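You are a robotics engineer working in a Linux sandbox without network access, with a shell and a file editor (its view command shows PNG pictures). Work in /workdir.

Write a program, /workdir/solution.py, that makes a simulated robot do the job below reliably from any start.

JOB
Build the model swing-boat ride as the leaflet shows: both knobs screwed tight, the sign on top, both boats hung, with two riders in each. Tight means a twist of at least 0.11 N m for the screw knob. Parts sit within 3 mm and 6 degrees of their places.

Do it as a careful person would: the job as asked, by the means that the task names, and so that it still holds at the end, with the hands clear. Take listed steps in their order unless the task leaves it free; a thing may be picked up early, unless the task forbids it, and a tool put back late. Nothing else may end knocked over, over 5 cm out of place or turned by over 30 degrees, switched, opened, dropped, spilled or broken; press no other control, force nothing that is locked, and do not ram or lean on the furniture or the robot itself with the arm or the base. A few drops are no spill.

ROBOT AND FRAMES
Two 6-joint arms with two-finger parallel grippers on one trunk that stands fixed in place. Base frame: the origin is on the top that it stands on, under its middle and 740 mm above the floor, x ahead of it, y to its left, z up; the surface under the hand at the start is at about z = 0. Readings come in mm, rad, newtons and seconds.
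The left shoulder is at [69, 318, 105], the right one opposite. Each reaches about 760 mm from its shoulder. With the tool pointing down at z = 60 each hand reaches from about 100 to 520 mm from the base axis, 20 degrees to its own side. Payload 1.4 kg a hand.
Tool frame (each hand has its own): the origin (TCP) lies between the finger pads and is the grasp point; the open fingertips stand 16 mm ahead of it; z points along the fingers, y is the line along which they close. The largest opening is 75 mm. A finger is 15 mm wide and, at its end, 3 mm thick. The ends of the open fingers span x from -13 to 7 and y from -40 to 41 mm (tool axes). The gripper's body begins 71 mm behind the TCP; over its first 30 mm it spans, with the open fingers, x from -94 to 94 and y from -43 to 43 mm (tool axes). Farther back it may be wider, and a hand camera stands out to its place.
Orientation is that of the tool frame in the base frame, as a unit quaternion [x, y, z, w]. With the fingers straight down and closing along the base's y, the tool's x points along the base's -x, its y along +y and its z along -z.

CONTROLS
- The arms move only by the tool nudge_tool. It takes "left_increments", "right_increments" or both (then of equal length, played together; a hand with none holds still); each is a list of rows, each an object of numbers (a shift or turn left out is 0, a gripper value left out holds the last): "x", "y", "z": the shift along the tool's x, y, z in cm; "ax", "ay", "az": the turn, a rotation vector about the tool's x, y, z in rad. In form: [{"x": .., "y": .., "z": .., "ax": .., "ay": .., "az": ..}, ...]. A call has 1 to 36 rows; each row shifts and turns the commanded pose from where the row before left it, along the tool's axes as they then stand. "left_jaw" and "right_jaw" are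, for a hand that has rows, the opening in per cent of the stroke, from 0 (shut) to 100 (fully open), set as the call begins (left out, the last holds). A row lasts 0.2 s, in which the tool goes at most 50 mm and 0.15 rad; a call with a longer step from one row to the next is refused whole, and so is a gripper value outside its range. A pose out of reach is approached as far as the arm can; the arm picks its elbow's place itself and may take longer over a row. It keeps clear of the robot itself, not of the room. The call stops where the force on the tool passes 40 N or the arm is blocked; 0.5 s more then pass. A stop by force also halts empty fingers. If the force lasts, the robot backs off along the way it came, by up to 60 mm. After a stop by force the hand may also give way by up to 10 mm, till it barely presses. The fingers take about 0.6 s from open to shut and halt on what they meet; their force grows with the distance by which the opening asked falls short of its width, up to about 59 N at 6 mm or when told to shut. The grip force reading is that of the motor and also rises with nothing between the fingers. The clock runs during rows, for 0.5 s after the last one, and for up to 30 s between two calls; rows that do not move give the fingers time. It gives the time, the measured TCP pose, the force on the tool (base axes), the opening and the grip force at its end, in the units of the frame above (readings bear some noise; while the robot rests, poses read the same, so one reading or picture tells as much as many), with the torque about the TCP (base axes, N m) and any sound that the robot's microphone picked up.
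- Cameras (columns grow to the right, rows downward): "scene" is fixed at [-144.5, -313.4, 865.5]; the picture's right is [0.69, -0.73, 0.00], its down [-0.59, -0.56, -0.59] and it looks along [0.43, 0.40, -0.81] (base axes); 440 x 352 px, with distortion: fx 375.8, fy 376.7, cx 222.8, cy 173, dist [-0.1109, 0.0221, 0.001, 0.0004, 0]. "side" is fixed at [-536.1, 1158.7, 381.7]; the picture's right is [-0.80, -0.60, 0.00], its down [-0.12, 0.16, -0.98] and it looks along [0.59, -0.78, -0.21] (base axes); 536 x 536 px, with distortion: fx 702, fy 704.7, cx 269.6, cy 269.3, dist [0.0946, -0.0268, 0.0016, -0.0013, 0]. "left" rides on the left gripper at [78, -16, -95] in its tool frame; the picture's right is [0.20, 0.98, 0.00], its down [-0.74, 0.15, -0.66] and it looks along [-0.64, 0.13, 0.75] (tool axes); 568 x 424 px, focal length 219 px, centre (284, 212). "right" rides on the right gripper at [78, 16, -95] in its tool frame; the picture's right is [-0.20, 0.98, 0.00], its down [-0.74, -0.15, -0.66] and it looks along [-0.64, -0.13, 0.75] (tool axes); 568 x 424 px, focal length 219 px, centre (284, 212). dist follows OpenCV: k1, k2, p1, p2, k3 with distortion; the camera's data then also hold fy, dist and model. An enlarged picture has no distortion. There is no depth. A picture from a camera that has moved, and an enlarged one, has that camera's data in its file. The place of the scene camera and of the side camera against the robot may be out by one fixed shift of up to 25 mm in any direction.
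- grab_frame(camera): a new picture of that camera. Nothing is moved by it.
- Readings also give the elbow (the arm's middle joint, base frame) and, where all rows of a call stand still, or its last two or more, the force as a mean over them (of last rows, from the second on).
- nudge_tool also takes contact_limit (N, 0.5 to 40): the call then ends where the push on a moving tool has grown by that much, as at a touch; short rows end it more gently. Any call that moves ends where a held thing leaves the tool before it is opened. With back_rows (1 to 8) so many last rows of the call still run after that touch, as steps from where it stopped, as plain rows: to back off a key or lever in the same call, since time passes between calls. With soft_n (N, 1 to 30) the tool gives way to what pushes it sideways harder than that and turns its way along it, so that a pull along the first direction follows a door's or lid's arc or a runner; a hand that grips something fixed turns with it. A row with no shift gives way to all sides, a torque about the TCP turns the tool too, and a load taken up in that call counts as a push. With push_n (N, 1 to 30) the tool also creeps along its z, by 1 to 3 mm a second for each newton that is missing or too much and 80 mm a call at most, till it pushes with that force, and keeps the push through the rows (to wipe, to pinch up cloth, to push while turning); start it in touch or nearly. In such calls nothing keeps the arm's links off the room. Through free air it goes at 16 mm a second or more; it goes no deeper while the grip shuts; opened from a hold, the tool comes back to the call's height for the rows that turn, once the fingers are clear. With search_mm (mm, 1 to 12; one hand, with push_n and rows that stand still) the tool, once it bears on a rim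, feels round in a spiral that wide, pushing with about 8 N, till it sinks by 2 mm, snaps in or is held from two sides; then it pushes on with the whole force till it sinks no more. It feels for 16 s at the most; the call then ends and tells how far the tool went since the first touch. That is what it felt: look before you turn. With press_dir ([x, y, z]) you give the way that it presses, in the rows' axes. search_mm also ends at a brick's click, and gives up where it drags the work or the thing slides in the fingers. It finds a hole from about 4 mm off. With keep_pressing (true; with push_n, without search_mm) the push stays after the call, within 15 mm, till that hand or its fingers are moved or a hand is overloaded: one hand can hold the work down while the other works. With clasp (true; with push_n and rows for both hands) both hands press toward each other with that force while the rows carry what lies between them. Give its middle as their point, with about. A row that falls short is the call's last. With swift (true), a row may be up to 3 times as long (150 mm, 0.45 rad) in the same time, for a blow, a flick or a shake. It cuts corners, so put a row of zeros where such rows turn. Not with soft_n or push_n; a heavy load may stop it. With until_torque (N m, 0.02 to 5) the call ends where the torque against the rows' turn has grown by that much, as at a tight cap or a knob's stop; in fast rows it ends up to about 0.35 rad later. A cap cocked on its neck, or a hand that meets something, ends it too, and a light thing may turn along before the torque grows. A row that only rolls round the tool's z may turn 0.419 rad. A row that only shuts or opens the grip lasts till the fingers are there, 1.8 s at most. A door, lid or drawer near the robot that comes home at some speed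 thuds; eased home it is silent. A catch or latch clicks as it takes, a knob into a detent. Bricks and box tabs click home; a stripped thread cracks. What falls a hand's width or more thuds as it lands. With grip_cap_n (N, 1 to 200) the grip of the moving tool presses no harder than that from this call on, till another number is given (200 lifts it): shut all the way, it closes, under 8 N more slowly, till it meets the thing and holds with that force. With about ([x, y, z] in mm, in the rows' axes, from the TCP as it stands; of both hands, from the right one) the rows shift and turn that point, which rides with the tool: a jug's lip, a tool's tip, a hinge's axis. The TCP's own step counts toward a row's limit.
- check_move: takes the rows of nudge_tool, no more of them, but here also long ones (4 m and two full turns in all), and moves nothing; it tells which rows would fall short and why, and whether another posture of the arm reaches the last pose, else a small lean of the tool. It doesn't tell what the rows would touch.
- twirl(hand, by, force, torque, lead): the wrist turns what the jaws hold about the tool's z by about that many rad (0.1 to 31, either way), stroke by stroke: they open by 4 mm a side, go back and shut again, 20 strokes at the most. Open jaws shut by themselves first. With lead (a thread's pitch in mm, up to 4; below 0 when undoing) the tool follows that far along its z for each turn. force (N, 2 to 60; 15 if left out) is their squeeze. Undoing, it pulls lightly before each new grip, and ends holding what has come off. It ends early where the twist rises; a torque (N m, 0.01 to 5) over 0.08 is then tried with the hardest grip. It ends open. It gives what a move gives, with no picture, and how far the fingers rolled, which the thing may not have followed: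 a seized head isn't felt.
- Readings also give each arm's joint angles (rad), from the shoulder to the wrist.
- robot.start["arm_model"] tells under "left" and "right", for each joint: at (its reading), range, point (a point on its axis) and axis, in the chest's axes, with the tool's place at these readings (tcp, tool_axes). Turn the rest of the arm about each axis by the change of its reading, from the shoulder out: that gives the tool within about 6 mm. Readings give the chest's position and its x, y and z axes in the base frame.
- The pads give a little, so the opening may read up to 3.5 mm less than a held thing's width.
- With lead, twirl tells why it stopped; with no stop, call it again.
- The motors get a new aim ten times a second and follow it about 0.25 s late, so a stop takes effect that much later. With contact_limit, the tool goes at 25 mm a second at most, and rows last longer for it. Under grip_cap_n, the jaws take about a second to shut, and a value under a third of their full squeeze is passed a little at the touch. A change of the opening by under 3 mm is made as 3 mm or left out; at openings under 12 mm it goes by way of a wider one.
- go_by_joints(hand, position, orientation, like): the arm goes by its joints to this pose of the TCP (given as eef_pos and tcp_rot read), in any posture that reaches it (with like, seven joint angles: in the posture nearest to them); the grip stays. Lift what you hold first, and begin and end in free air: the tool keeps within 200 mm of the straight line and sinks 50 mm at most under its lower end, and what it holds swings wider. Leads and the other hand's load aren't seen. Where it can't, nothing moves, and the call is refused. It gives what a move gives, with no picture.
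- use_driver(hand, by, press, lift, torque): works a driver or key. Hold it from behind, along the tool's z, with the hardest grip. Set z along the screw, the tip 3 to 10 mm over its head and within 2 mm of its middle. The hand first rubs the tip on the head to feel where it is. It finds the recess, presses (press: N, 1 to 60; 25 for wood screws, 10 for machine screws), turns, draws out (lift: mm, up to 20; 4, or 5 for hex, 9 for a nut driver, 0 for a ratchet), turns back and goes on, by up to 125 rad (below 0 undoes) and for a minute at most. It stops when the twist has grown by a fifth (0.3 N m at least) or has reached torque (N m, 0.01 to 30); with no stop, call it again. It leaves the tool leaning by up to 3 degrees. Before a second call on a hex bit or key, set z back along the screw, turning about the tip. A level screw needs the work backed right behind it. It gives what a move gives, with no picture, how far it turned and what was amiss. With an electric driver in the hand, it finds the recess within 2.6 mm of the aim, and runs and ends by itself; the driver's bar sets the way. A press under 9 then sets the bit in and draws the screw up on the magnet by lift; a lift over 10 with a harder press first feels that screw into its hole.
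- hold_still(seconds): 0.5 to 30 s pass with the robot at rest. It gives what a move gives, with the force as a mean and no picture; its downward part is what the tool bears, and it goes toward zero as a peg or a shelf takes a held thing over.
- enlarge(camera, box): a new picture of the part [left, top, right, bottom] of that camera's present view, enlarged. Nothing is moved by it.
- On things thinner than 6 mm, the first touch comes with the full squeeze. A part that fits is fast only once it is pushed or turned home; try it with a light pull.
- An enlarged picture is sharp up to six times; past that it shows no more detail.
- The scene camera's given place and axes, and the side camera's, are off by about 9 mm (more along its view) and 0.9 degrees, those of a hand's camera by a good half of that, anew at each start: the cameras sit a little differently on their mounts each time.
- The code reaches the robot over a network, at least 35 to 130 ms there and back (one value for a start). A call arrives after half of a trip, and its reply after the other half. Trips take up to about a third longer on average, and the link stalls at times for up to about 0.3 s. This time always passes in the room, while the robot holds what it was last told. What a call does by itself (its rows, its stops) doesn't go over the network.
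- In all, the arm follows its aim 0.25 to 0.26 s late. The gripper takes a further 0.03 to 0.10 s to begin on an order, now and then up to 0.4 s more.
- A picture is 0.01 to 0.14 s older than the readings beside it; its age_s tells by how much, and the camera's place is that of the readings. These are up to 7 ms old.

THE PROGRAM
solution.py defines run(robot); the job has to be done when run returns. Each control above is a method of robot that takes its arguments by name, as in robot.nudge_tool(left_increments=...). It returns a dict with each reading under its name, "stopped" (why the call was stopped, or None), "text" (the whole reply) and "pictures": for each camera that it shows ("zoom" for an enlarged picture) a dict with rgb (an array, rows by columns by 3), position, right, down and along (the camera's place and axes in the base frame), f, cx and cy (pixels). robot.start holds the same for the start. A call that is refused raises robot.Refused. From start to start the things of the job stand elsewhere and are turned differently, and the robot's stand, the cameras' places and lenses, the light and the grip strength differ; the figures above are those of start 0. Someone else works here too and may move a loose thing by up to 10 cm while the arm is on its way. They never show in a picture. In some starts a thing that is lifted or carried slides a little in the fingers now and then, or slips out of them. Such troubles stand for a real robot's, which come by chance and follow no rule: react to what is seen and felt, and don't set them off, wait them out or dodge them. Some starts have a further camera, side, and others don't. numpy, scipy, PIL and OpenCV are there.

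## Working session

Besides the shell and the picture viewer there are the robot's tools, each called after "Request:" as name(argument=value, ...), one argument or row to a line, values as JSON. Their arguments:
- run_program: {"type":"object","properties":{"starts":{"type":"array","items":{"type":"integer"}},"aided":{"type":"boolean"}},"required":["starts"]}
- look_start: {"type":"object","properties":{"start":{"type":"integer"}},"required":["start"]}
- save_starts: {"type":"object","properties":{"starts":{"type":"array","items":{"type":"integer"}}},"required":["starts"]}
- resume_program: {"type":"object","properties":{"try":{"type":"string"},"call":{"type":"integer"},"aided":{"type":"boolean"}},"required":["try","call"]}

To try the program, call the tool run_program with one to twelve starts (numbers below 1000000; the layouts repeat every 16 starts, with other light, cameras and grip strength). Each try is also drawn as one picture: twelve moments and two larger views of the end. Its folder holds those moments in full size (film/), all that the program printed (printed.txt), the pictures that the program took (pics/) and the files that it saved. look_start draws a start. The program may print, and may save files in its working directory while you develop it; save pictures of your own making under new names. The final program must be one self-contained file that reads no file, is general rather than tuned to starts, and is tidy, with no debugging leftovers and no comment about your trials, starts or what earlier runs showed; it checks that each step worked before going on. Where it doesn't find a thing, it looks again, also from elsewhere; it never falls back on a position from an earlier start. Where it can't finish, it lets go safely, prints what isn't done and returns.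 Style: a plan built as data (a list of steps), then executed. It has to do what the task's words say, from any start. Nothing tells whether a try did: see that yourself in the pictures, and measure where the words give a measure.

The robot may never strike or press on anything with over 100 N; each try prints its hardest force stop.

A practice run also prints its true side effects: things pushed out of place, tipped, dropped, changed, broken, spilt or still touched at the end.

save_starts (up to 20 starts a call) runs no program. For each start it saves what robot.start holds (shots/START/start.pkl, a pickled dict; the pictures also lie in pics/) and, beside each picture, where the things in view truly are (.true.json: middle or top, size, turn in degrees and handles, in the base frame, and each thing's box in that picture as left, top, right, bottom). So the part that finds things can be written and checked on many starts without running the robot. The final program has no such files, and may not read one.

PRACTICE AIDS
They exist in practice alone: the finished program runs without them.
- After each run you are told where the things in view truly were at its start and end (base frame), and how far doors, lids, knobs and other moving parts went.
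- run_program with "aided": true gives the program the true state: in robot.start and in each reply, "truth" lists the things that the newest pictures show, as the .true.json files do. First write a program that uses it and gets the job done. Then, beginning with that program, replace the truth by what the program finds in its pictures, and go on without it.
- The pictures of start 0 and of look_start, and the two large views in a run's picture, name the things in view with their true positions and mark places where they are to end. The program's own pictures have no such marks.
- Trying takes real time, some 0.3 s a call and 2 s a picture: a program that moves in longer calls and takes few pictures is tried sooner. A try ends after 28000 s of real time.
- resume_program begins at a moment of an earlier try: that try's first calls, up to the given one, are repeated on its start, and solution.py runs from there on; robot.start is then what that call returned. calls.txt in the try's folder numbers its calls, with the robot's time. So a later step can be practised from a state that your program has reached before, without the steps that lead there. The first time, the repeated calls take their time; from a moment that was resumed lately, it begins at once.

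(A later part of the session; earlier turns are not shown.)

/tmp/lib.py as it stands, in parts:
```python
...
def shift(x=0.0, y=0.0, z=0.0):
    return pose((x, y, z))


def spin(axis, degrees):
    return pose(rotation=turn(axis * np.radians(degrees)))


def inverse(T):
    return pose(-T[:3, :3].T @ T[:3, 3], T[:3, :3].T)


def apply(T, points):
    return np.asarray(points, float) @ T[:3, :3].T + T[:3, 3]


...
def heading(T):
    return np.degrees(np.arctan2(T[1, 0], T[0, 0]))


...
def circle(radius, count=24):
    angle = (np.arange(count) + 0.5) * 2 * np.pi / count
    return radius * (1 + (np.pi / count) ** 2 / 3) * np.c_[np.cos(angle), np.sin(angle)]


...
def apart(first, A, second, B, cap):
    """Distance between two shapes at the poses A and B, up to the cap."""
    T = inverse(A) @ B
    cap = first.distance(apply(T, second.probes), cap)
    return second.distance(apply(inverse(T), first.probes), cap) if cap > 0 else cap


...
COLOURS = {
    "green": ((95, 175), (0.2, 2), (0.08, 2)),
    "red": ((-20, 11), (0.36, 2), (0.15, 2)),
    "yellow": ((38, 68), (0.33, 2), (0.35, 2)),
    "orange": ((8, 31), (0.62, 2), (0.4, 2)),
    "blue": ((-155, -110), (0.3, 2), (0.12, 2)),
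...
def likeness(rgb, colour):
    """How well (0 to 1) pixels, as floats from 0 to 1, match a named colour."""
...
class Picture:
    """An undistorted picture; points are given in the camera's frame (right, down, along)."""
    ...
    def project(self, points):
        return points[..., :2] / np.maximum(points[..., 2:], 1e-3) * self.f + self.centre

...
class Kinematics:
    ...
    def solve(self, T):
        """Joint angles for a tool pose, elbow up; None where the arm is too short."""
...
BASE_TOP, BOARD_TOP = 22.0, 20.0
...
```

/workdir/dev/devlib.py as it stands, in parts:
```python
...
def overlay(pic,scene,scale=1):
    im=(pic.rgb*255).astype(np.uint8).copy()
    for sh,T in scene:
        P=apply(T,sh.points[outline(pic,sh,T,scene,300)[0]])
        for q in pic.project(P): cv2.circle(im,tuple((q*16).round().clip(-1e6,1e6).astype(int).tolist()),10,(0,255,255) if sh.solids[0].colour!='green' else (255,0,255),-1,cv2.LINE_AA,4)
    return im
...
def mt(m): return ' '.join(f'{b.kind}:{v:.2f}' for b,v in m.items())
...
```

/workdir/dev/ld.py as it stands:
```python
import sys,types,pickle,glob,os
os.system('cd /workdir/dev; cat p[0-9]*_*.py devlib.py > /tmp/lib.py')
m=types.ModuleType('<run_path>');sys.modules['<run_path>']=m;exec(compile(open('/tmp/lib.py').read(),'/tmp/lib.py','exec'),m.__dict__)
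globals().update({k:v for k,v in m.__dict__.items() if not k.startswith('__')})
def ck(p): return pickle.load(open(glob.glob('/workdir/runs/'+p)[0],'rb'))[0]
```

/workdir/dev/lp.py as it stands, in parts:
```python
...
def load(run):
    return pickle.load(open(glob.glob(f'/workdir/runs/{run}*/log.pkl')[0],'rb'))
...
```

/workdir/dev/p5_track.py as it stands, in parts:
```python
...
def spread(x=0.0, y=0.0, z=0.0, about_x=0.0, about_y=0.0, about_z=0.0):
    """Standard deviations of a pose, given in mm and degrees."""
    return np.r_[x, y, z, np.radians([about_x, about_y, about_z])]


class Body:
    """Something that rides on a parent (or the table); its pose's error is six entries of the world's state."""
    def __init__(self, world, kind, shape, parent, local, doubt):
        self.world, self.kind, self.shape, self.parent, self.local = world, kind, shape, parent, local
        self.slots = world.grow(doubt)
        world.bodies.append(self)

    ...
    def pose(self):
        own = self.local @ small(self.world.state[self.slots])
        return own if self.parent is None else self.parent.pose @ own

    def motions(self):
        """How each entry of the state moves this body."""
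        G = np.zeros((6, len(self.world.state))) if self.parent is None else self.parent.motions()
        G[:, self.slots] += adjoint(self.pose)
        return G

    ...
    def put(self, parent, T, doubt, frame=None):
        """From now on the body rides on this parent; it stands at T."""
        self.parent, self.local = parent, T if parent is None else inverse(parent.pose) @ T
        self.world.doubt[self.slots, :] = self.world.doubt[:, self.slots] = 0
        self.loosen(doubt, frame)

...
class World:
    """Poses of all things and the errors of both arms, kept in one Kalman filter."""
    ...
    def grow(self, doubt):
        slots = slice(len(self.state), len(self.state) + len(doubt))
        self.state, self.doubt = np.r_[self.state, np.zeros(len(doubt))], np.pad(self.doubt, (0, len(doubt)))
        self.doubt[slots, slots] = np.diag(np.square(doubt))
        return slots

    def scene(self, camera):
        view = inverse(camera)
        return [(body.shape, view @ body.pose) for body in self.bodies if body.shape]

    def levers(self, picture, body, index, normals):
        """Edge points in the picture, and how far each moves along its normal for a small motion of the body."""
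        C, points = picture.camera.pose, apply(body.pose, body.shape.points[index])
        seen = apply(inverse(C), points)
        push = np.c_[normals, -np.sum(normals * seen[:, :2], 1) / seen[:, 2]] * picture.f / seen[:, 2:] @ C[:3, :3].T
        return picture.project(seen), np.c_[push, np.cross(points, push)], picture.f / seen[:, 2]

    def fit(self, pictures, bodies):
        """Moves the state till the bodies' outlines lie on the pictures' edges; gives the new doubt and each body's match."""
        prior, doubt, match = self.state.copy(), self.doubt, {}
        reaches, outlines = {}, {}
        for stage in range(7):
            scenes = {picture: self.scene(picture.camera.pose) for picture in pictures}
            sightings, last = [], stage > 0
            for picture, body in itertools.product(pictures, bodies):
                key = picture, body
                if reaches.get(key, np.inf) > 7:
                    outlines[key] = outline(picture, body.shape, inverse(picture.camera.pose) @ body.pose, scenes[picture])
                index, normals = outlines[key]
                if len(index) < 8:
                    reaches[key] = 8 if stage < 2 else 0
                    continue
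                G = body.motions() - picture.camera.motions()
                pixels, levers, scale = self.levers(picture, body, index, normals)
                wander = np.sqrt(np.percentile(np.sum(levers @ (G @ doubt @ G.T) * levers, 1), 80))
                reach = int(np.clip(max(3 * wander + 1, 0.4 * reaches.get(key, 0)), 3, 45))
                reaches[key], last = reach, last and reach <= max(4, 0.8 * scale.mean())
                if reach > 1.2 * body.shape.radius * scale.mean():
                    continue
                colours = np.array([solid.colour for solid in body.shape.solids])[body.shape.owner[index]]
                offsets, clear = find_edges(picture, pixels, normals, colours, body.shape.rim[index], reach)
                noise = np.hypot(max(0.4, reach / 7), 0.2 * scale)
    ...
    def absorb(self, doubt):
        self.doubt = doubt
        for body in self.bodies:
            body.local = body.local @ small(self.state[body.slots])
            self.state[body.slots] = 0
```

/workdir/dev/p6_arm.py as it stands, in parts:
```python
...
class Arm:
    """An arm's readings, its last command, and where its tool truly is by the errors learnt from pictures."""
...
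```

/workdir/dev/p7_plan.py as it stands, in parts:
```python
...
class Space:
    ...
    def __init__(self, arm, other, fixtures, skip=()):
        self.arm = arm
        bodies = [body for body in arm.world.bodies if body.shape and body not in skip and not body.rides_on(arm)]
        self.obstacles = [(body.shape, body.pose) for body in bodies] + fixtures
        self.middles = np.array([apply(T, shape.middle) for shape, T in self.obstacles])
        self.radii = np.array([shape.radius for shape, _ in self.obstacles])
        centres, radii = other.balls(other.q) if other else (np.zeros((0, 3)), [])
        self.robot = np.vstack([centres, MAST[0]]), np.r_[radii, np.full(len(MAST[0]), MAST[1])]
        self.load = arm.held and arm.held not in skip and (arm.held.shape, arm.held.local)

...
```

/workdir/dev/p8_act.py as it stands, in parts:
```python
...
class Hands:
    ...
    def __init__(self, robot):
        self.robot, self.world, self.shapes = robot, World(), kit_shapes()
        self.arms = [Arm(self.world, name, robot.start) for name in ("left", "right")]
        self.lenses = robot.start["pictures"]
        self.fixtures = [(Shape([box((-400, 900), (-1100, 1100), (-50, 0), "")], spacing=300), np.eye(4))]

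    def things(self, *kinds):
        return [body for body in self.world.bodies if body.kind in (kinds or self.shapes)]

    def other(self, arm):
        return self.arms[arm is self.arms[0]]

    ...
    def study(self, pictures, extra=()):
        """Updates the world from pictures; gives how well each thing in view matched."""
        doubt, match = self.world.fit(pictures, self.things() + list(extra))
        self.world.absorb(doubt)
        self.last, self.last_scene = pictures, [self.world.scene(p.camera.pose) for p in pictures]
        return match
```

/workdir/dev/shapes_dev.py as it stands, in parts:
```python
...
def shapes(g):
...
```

View /tmp/m.png

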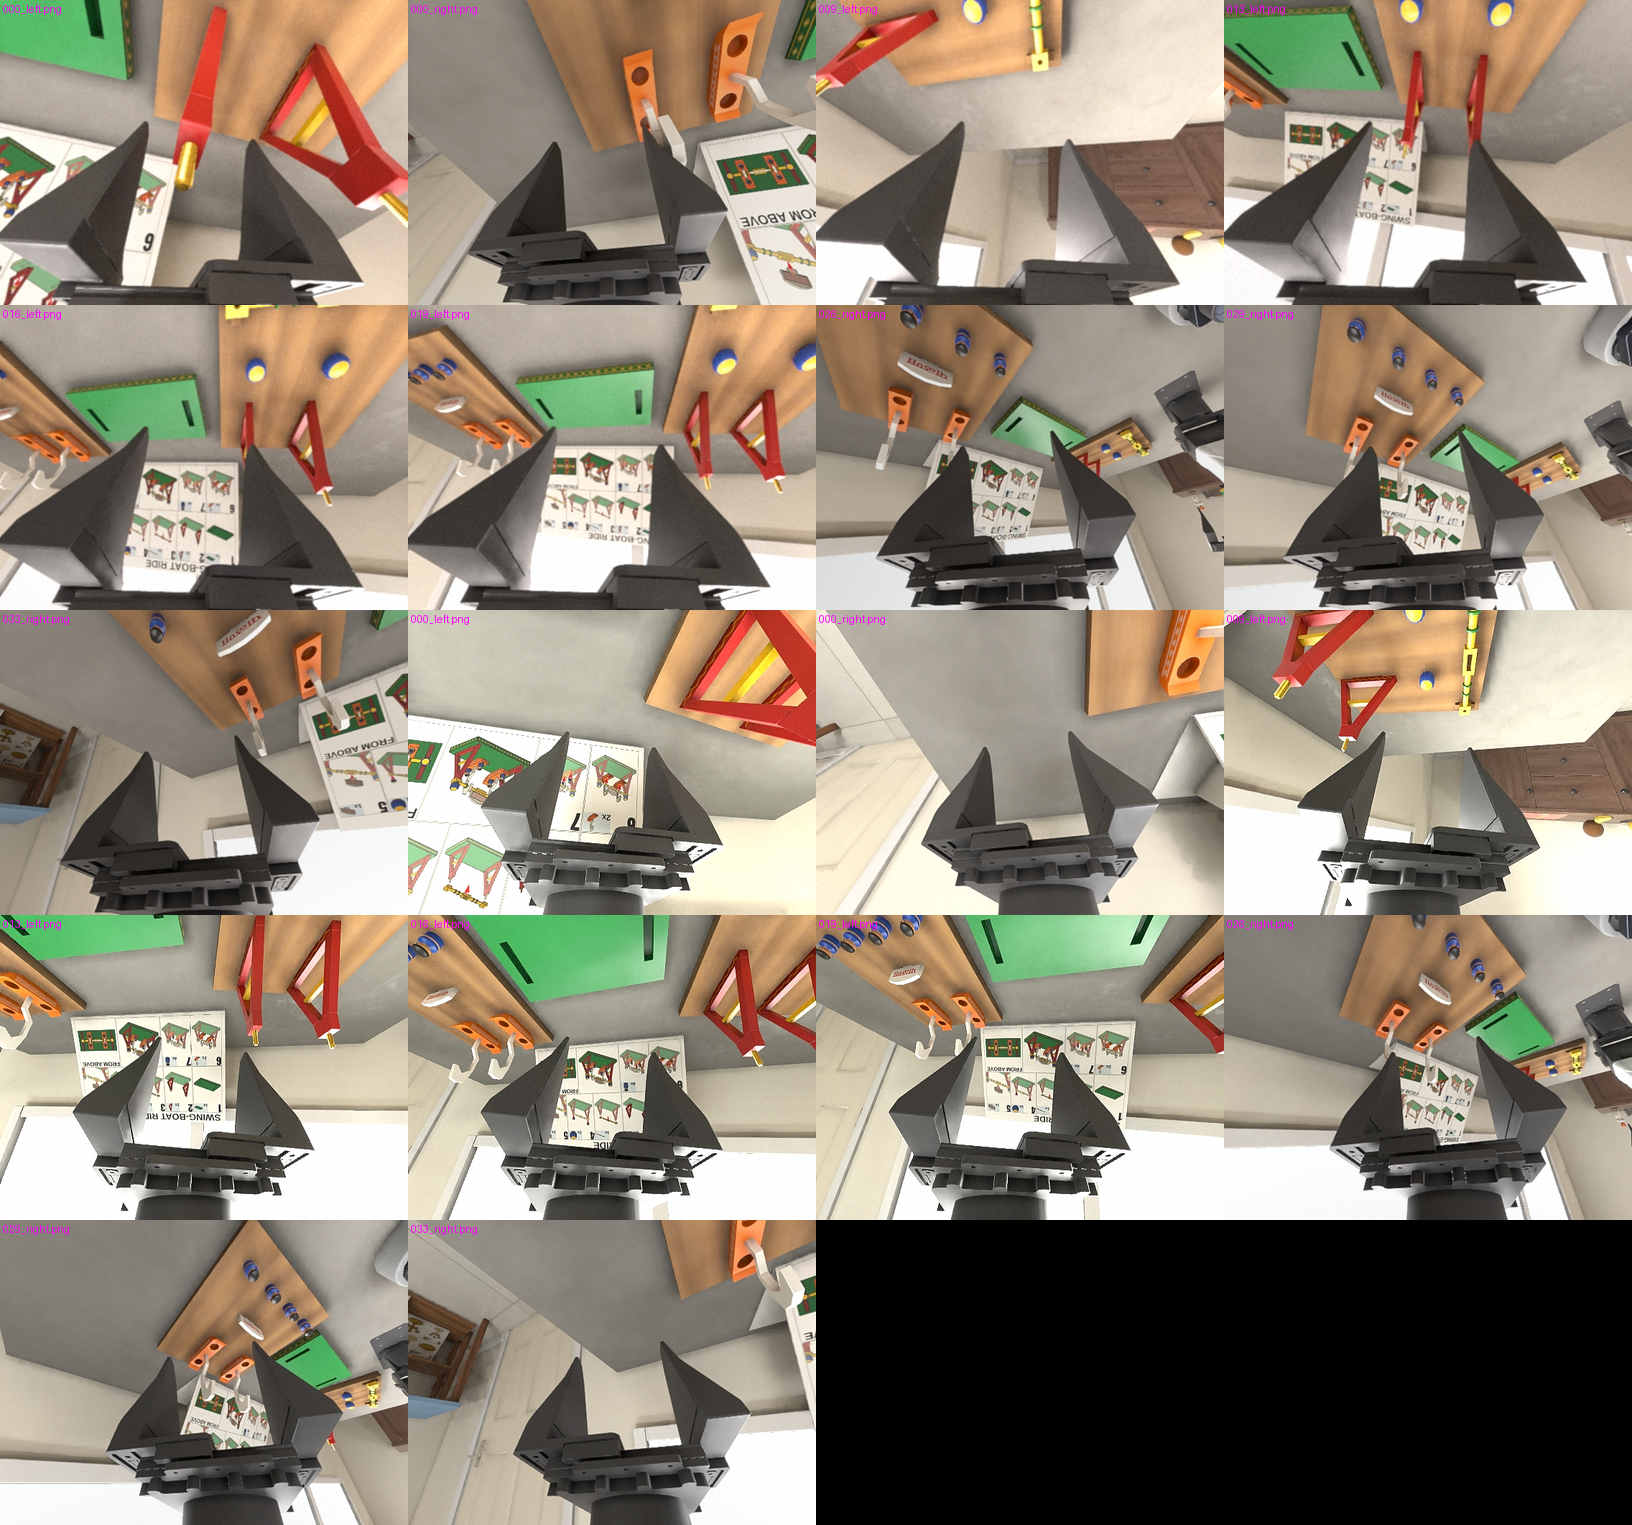

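```bash
cd /workdir/dev; python3 - <<'E'
import pickle,numpy as np
exec(open('ld.py').read())
for i in range(16):
    d=pickle.load(open(f'/workdir/shots/{i}/start.pkl','rb'));W=World();print(i,end=' ')
    for h in('left','right'):
        a=Arm(W,h,d);c=a.camera.local;print(c[:3,3].round(),c[:3,2],a.kin.points[0].round(),end=' | ')
    print()
E
cat > p8a_find.py <<'E'


# ---------------------------------------------------------------- finding things

KIT = {"base": 1, "board": 2, "frame": 2, "beam": 1, "boat": 2, "knob": 2, "sign": 1, "rider": 4}
# Kind: search step (mm), step and span of its turn (degrees), the colour that gives it away.
SEARCH = {"base": (8, 5, 180, "green"), "board": (10, 5, 180, "wood"), "frame": (4, 6, 180, "red"),
          "beam": (4, 3, 180, "yellow"), "boat": (4, 6, 360, "orange"), "knob": (3, 360, 360, "blue"),
          "sign": (3, 10, 180, "white"), "rider": (2.5, 360, 360, "blue")}
AREA = (60, 560), (-440, 760)


def grid(step, area=AREA):
    return np.stack(np.meshgrid(*(np.arange(low, high, step) for low, high in area)), -1).reshape(-1, 2)


def filling(shape, count=60):
    """Points spread through a shape's coloured solids, well apart from each other."""
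    random = np.random.default_rng(0)
    points = np.vstack([solid.corners.mean(0) * 0.15 + 0.85 * random.dirichlet([0.3 / len(solid.corners)] * len(solid.corners), 150) @ solid.corners
                        for solid in shape.solids if solid.colour in COLOURS])
    chosen, distance = [], np.linalg.norm(points - shape.middle, axis=1)
    while len(chosen) < count and (not chosen or distance.max() > 3):
        chosen.append(points[distance.argmax()])
        distance = np.minimum(distance, np.linalg.norm(points - chosen[-1], axis=1))
    return np.array(chosen)


def shadow(picture, scene):
    """Marks the pixels that the shapes cover."""
    covered = np.zeros(picture.size[::-1], np.uint8)
    for shape, T in scene:
        for solid in shape.solids:
            corners = apply(T, solid.corners)
            if corners[:, 2].max() > 20:
                pixels = picture.project(np.maximum(corners, [-np.inf, -np.inf, 8]))
                cv2.fillConvexPoly(covered, cv2.convexHull(pixels.round().astype(np.int32)), 1)
    return covered


class Finder(Hands):
    """Finds the kit's things in the hands' pictures."""

    def floor(self, spots):
        """Height of what a thing would stand on at each spot (x, y)."""
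        heights = np.zeros(len(spots))
        for board in self.things("board"):
            local = apply(inverse(board.pose), np.c_[spots, heights])
            heights[np.all(abs(local[:, :2]) < board.shape.high[:2], axis=1)] = BOARD_TOP
        return heights

    def guesses(self, picture, kind, rest, area):
        """Poses at which a thing lying this way would cover patches of its own colours, the best first."""
        shape, (step, turn_step, span, telltale) = self.shapes[kind], SEARCH[kind]
        view = inverse(picture.camera.pose)
        others = [(body.shape, view @ body.pose) for body in self.world.bodies
                  if body.shape and body.found and (body.kind != "board" or kind == "board")]
        hidden = shadow(picture, others)
        own = np.max([likeness(picture.rgb, colour) for colour in {solid.colour for solid in shape.solids} & set(COLOURS)], 0)
        worth = np.pad(np.where(hidden, 0, cv2.GaussianBlur(own, (0, 0), 0.8) - 0.5), 1)
        sign = np.pad(cv2.blur(likeness(picture.rgb, telltale) * (1 - hidden), (5, 5)), 1)

        def read(image, points):
            seen = apply(view, points)
            column, row = np.moveaxis(np.clip(picture.project(seen) + 1.5, 0, picture.size + 1).astype(int), -1, 0)
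            return image[row, column] * (seen[..., 2] > 30)

        main = next(solid for solid in shape.solids if solid.colour == telltale)
        rest = pose(-apply(rest, main.middle) * [1, 1, 0]) @ rest
        spots = grid(step, area)
        spots = np.c_[spots, self.floor(spots) * (kind not in ("base", "board"))]
        if len(self.things("board")) < KIT["board"] and kind not in ("base", "board"):
            spots = spots[spots[:, 2] > 0]
        spots = spots[read(sign, spots + apply(rest, main.middle)) > 0.2]
        ring = np.c_[circle(1.25 * shape.radius + 5, 12), np.zeros(12)]
        spots = spots[read(sign, spots[:, None] + ring + apply(rest, main.middle)).mean(1) < 0.45]
        if not len(spots):
            return []
        rests = [spin(Z, yaw) @ rest for yaw in range(-180, span - 180, turn_step)]
        inner = filling(shape)
        scores = np.array([2 * read(worth, spots[:, None] + apply(T, inner)).mean(1) for T in rests])
        best, found = scores.max(0), []
        while best.max() > 0.3 and len(found) < 4:
            k = best.argmax()
            found.append((best[k], pose(spots[k]) @ rests[scores[:, k].argmax()]))
            best[np.linalg.norm(spots - spots[k], axis=1) < 0.6 * shape.radius] = 0
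        return found

    def adopt(self, picture, body, T):
        """Tries a thing at a guessed pose; it stays there if its outline then fits the picture's edges."""
        world, step = self.world, SEARCH[body.kind][0]
        if any(apart(other.shape, other.pose, body.shape, T, 5) < -4 for other in self.things() if other.kind != "board"):
            return False
        before = world.state.copy(), world.doubt.copy()
        body.put(None, T, spread(60, 60, 3 if body.kind == "beam" else 0.05, 0.02, 0.02, 6), pose(T[:3, 3]))
        body.found = True
        world.pin(picture, body, step)
        doubt, match = world.fit([picture], [body])
        self.trials.append((body.kind,body.pose,match.get(body,0)))
        if match.get(body, 0) > 0.5:
            world.absorb(doubt)
        else:
            body.found, (world.state, world.doubt) = False, before
        return body.found

    def discover(self, picture, kinds, area=AREA):
        """Looks through a picture for the things of these kinds that are not yet found."""
        for kind in kinds:
            missing = [body for body in self.world.bodies if body.kind == kind and not body.found]
            rest = shift(z=14) if kind == "beam" else np.eye(4)
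            for score, T in self.guesses(picture, kind, rest, area) if missing else ():
                n=len(self.trials)
                if missing and self.adopt(picture, missing[0], T):
                    missing.pop(0)
                if len(self.trials)>n: self.trials[-1]+=(score,)
E
python3 - <<'E'
s=open('/workdir/dev/p5_track.py').read()
s=s.replace("        self.slots = world.grow(doubt)\n","        self.slots, self.found = world.grow(doubt), True\n")
s=s.replace("for body in self.bodies if body.shape]","for body in self.bodies if body.shape and body.found]")
s=s.replace("def levers(self, picture, body, index, normals):","def levers(self, picture, body, points, normals):")
s=s.replace("apply(body.pose, body.shape.points[index])\n        seen","apply(body.pose, points)\n        seen")
s=s.replace("self.levers(picture, body, index, normals)","self.levers(picture, body, body.shape.points[index], normals)")
s=s.replace('''    def fit(self, pictures''','''    def pin(self, picture, body, blur):
        """Takes the body's middle to lie where it now shows in the picture, within the blur (mm)."""
        _, levers, scale = self.levers(picture, body, [body.shape.middle] * 2, np.eye(2))
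        H = levers @ (body.motions() - picture.camera.motions()) / (blur * scale[:, None])
        self.doubt = self.doubt - self.doubt @ H.T @ np.linalg.solve(H @ self.doubt @ H.T + np.eye(2), H @ self.doubt)

    def fit(self, pictures''')
open('/workdir/dev/p5_track.py','w').write(s)
s=open('/workdir/dev/p8_act.py').read()
s=s.replace("if body.kind in (kinds or self.shapes)]","if body.found and body.kind in (kinds or self.shapes)]")
s=s.replace("""        self.lenses = robot.start["pictures"]
""","""        self.lenses = robot.start["pictures"]
        for kind, count in KIT.items():
            for _ in range(count):
                Body(self.world, kind, self.shapes[kind], None, np.eye(4), spread()).found = False
""")
open('/workdir/dev/p8_act.py','w').write(s)
s=open('/workdir/dev/p7_plan.py').read()
s=s.replace("if body.shape and body not in skip","if body.shape and body.found and body not in skip")
open('/workdir/dev/p7_plan.py','w').write(s)
E
cat > d1.py <<'E'
exec(open('/workdir/dev/ld.py').read())
class Fake:
    def __init__(s,st): s.start=st
def true_things(st):
    import json
    tr={t['name']:t for t in st};T=lambda t:shift(*t['centre'][:2])@spin(Z,t['yaw']);FB,BB=T(tr['frame board']),T(tr['boat board'])
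    L=[('board',FB),('board',BB),('base',T(tr['ride base']))]+[('frame',FB@shift(x,75,20)) for x in(70,-30)]+[('knob',FB@shift(x,-40,20)) for x in(70,-30)]+[('beam',FB@shift(0,-110,34))]
    return L+[('boat',BB@shift(x,70,20)) for x in(-70,30)]+[('rider',BB@shift(x,-100,20)) for x in(-85,-30,25,80)]+[('sign',BB@shift(0,-35,20))]
def err(kind,P,TT):
    T=min((T for k,T in TT if k==kind),key=lambda T:np.linalg.norm(T[:3,3]-P[:3,3]));a=heading(P)-heading(T)
    return round(np.linalg.norm(T[:3,3]-P[:3,3])),0 if kind in('knob','rider') else round((a+180)%360-180 if kind=='boat' else (a+90)%180-90)
if __name__=='__main__':
  for d in sys.argv[2:]:
    log=pickle.load(open(glob.glob(f'/workdir/runs/03[89]_start{d}/log.pkl')[0],'rb'));B=Finder(Fake(log[0][2]));TT=true_things(log[0][2]['truth']);t0=time.time();B.trials=[];n=0
    for name,kw,r in log:
        if 'left_eef_pos' in r:
            for a in B.arms:a.read(r)
        if name=='grab_frame':
            a=B.arms[kw['camera']=='right'];p=Picture(r['pictures'][a.name],a.camera);m=B.study([p],a.fingers);B.trials=[]
            B.discover(p,KIT);B.last_scene=[B.world.scene(a.camera.pose)];n+=1
            cv2.imwrite(f'/tmp/d{d}_{n}.jpg',overlay(p,B.last_scene[0])[...,::-1])
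            if sys.argv[1]=='v':print(' ',a.name,mt(m),'\n      ',*[f'{k}{err(k,P,TT)}{m:.2f}/{s:.2f}' for k,P,m,s in B.trials])
    print(d,round(time.time()-t0),len(B.things()),*[f'{b.kind}{err(b.kind,b.pose,TT)}' for b in B.things()])
E
OMP_NUM_THREADS=1 python3 d1.py v 0 2
```

```text
0 [ 78. -16. -95.] [-0.64  0.13  0.75] [ 60. 300.  64.] | [ 77.  14. -95.] [-0.64 -0.13  0.75] [  60. -300.   64.] | 
1 [ 78. -17. -95.] [-0.64  0.13  0.75] [ 60. 300.  64.] | [ 76.  16. -95.] [-0.64 -0.13  0.75] [  60. -300.   64.] | 
2 [ 78. -16. -95.] [-0.64  0.13  0.75] [ 60. 300.  64.] | [ 80.  17. -95.] [-0.64 -0.13  0.75] [  60. -300.   64.] | 
3 [ 79. -16. -94.] [-0.64  0.13  0.75] [ 60. 300.  64.] | [ 79.  17. -95.] [-0.64 -0.13  0.75] [  60. -300.   64.] | 
4 [ 78. -16. -95.] [-0.64  0.14  0.75] [ 60. 300.  64.] | [ 79.  17. -95.] [-0.64 -0.13  0.76] [  60. -300.   64.] | 
5 [ 78. -16. -95.] [-0.64  0.13  0.75] [ 60. 300.  64.] | [ 79.  15. -95.] [-0.64 -0.13  0.75] [  60. -300.   64.] | 
6 [ 78. -16. -95.] [-0.64  0.13  0.75] [ 60. 300.  64.] | [ 78.  18. -95.] [-0.64 -0.13  0.76] [  60. -300.   64.] | 
7 [ 78. -16. -95.] [-0.64  0.13  0.75] [ 60. 300.  64.] | [ 79.  16. -95.] [-0.64 -0.13  0.76] [  60. -300.   64.] | 
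8 [ 78. -16. -95.] [-0.64  0.13  0.75] [ 60. 300.  64.] | [ 77.  15. -95.] [-0.64 -0.13  0.75] [  60. -300.   64.] | 
9 [ 78. -16. -95.] [-0.64  0.13  0.75] [ 60. 300.  64.] | [ 79.  15. -95.] [-0.64 -0.13  0.75] [  60. -300.   64.] | 
10 [ 78. -16. -95.] [-0.64  0.13  0.75] [ 60. 300.  64.] | [ 79.  17. -95.] [-0.64 -0.13  0.75] [  60. -300.   64.] | 
11 [ 78. -16. -95.] [-0.64  0.13  0.75] [ 60. 300.  64.] | [ 78.  14. -95.] [-0.64 -0.13  0.75] [  60. -300.   64.] | 
12 [ 78. -16. -95.] [-0.64  0.13  0.75] [ 60. 300.  64.] | [ 77.  17. -95.] [-0.64 -0.13  0.75] [  60. -300.   64.] | 
13 [ 77. -16. -95.] [-0.64  0.13  0.75] [ 60. 300.  64.] | [ 77.  17. -95.] [-0.64 -0.13  0.75] [  60. -300.   64.] | 
14 [ 77. -16. -95.] [-0.64  0.13  0.76] [ 60. 300.  64.] | [ 76.  16. -95.] [-0.64 -0.13  0.75] [  60. -300.   64.] | 
15 [ 78. -16. -95.] [-0.64  0.13  0.76] [ 60. 300.  64.] | [ 79.  14. -95.] [-0.64 -0.13  0.75] [  60. -300.   64.] | 
  left finger:0.96 finger:0.44 
       board(28, -1)0.69/0.43 frame(27, 17)0.51/0.79 frame(67, 24)0.25/0.53 frame(38, 11)0.34/0.50 beam(52, 0)0.52/0.44 knob(45, 0)0.88/0.62 sign(655, 75)0.33/0.72 sign(654, 77)0.35/0.48 sign(558, -12)0.34/0.44
  left board:0.24 frame:0.11 knob:0.07 finger:0.75 finger:0.71 
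       base(43, 2)0.44/1.00 base(66, 2)0.42/0.66 base(94, -89)0.42/0.51 base(134, -81)0.31/0.35 board(107, -86)0.70/0.48 frame(34, 11)0.76/0.60 boat(259, -45)0.07/0.91 boat(180, -79)0.03/0.90 boat(161, -12)0.15/0.87 boat(94, 126)0.06/0.85 sign(122, -1)0.00/1.00 sign(221, 8)0.32/1.00 sign(688, -50)0.00/1.00 sign(197, 8)0.31/1.00
  left board:0.10 board:0.10 frame:0.00 frame:0.06 knob:0.00 finger:0.82 finger:0.69 
       base(33, -1)0.66/0.98 boat(71, 124)0.05/0.88 boat(17, 3)0.06/0.85 boat(45, -171)0.41/0.71 boat(55, 4)0.49/0.63 knob(34, 0)0.95/0.84 sign(176, -70)0.19/1.00 sign(210, -10)0.04/1.00 sign(263, -65)0.00/1.00 sign(267, -5)0.00/1.00 rider(43, 0)0.48/0.46 rider(43, 0)0.36/0.40 rider(48, 0)0.25/0.33
  left base:0.24 board:0.00 board:0.01 frame:0.00 frame:0.03 finger:0.84 finger:0.63 
       boat(57, -179)0.37/0.72 boat(403, -68)0.05/0.62 boat(18, -55)0.22/0.61 boat(76, 93)0.07/0.49 sign(196, -60)0.08/1.00 sign(211, -15)0.00/1.00 sign(225, -35)0.00/1.00 sign(234, -25)0.00/1.00 rider(42, 0)0.82/0.53 rider(40, 0)0.73/0.48 rider(39, 0)0.73/0.45 rider(39, 0)0.60/0.33
  right base:0.25 board:0.46 board:0.18 beam:0.24 knob:0.00 knob:0.00 rider:0.15 rider:0.21 rider:0.30 rider:0.07 finger:0.62 finger:0.82 
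       boat(140, 43)0.11/0.43 boat(11, 179)0.46/0.38 boat(40, -109)0.07/0.31 boat(54, -167)0.22/0.30 sign(176, 35)0.00/1.00 sign(167, -15)0.00/1.00 sign(190, 25)0.00/1.00 sign(525, -21)0.24/1.00
  right base:0.37 board:0.56 board:0.01 beam:0.23 knob:0.00 knob:0.00 rider:0.10 rider:0.32 rider:0.33 rider:0.09 finger:0.44 finger:0.74 
       boat(119, 122)0.10/0.58 boat(28, 0)0.11/0.42 boat(107, -165)0.11/0.39 sign(171, 35)0.00/1.00 sign(148, -15)0.00/1.00 sign(171, 15)0.00/1.00 sign(149, -15)0.00/1.00
  right board:0.11 finger:0.57 finger:0.70 
       boat(14, -2)0.41/0.43 boat(125, 173)0.04/0.35 sign(292, -13)0.28/0.96 sign(159, 85)0.00/0.89 sign(181, -35)0.00/0.89 sign(361, -25)0.00/0.86
0 9 12 base(10, 1) board(55, 0) board(103, -86) frame(35, 16) frame(26, 12) beam(53, 0) knob(46, 0) knob(24, 0) rider(22, 0) rider(22, 0) rider(22, 0) rider(22, 0)
  left finger:0.70 finger:0.20 
       board(41, 3)0.78/0.40 frame(41, 9)0.48/0.95 frame(114, 26)0.19/0.74 frame(10, 8)0.47/0.68 knob(21, 0)0.45/0.39 sign(612, 56)0.05/0.79 sign(674, 64)0.15/0.74 sign(580, 77)0.00/0.43
  left board:0.61 finger:0.56 finger:0.49 
       base(72, 0)0.33/1.00 base(44, 2)0.28/0.72 base(171, -41)0.04/0.54 base(95, 26)0.14/0.53 frame(56, -1)0.10/0.86 frame(9, 12)0.51/0.82 frame(44, -4)0.53/0.76 knob(22, 0)0.48/0.51 knob(34, 0)0.60/0.41 sign(675, 83)0.40/0.76 sign(660, 5)0.28/0.70 sign(631, 71)0.03/0.58 sign(666, -52)0.00/0.55
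  left board:0.40 frame:0.09 frame:0.09 knob:0.66 finger:0.66 finger:0.58 
       base(53, -5)0.26/1.00 base(153, 47)0.04/0.56 base(28, -4)0.28/0.40 board(108, -79)0.22/0.75 board(84, -14)0.60/0.58 beam(305, 2)0.08/0.32 boat(155, 175)0.20/0.78 boat(27, 165)0.18/0.75 boat(229, 159)0.14/0.75 boat(100, -11)0.10/0.72 knob(33, 0)0.74/0.57 sign(393, -58)0.00/1.00 sign(415, -14)0.00/1.00 sign(417, 86)0.00/1.00 sign(693, 84)0.00/1.00
  left board:0.19 board:0.16 frame:0.06 frame:0.01 knob:0.76 knob:0.80 finger:0.50 finger:0.52 
       base(41, -5)0.51/1.00 boat(183, -34)0.15/0.85 boat(136, 152)0.21/0.81 boat(77, 173)0.20/0.81 boat(221, 68)0.02/0.71 sign(205, -31)0.05/1.00 sign(310, -33)0.00/1.00 sign(332, -35)0.01/1.00 sign(353, -43)0.00/1.00 rider(33, 0)0.78/0.32
  right base:0.29 board:0.31 board:0.08 frame:0.88 frame:0.90 knob:0.23 knob:0.35 rider:0.78 finger:0.83 finger:0.87 
       beam(61, -5)0.47/0.69 beam(91, -4)0.64/0.53 boat(42, -6)0.72/0.58 boat(56, 177)0.17/0.36 sign(167, -66)0.04/1.00 sign(202, 27)0.00/1.00 sign(479, -10)0.40/1.00 sign(475, -23)0.10/1.00 rider(22, 0)0.74/0.51 rider(30, 0)0.69/0.46
  right base:0.22 board:0.77 board:0.05 frame:0.80 beam:0.44 boat:0.75 knob:0.24 knob:0.28 rider:0.66 rider:0.57 rider:0.54 finger:0.87 finger:0.85 
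       boat(115, 86)0.12/0.61 boat(31, -172)0.15/0.36 sign(167, 27)0.00/1.00 sign(154, -13)0.00/1.00 sign(184, 27)0.00/1.00 sign(174, -33)0.00/1.00 rider(26, 0)0.55/0.34
  right base:0.06 board:0.09 boat:0.75 rider:0.67 finger:0.82 finger:0.93 
       boat(30, 176)0.63/0.46 sign(253, 79)0.24/1.00 sign(279, -6)0.23/1.00 sign(310, -79)0.21/1.00 sign(266, -10)0.03/1.00
2 8 14 base(36, -4) board(70, -1) board(51, -12) frame(40, 7) frame(35, -4) beam(58, -4) boat(34, -4) boat(30, 176) knob(21, 0) knob(26, 0) rider(21, 0) rider(18, 0) rider(24, 0) rider(28, 0)
```

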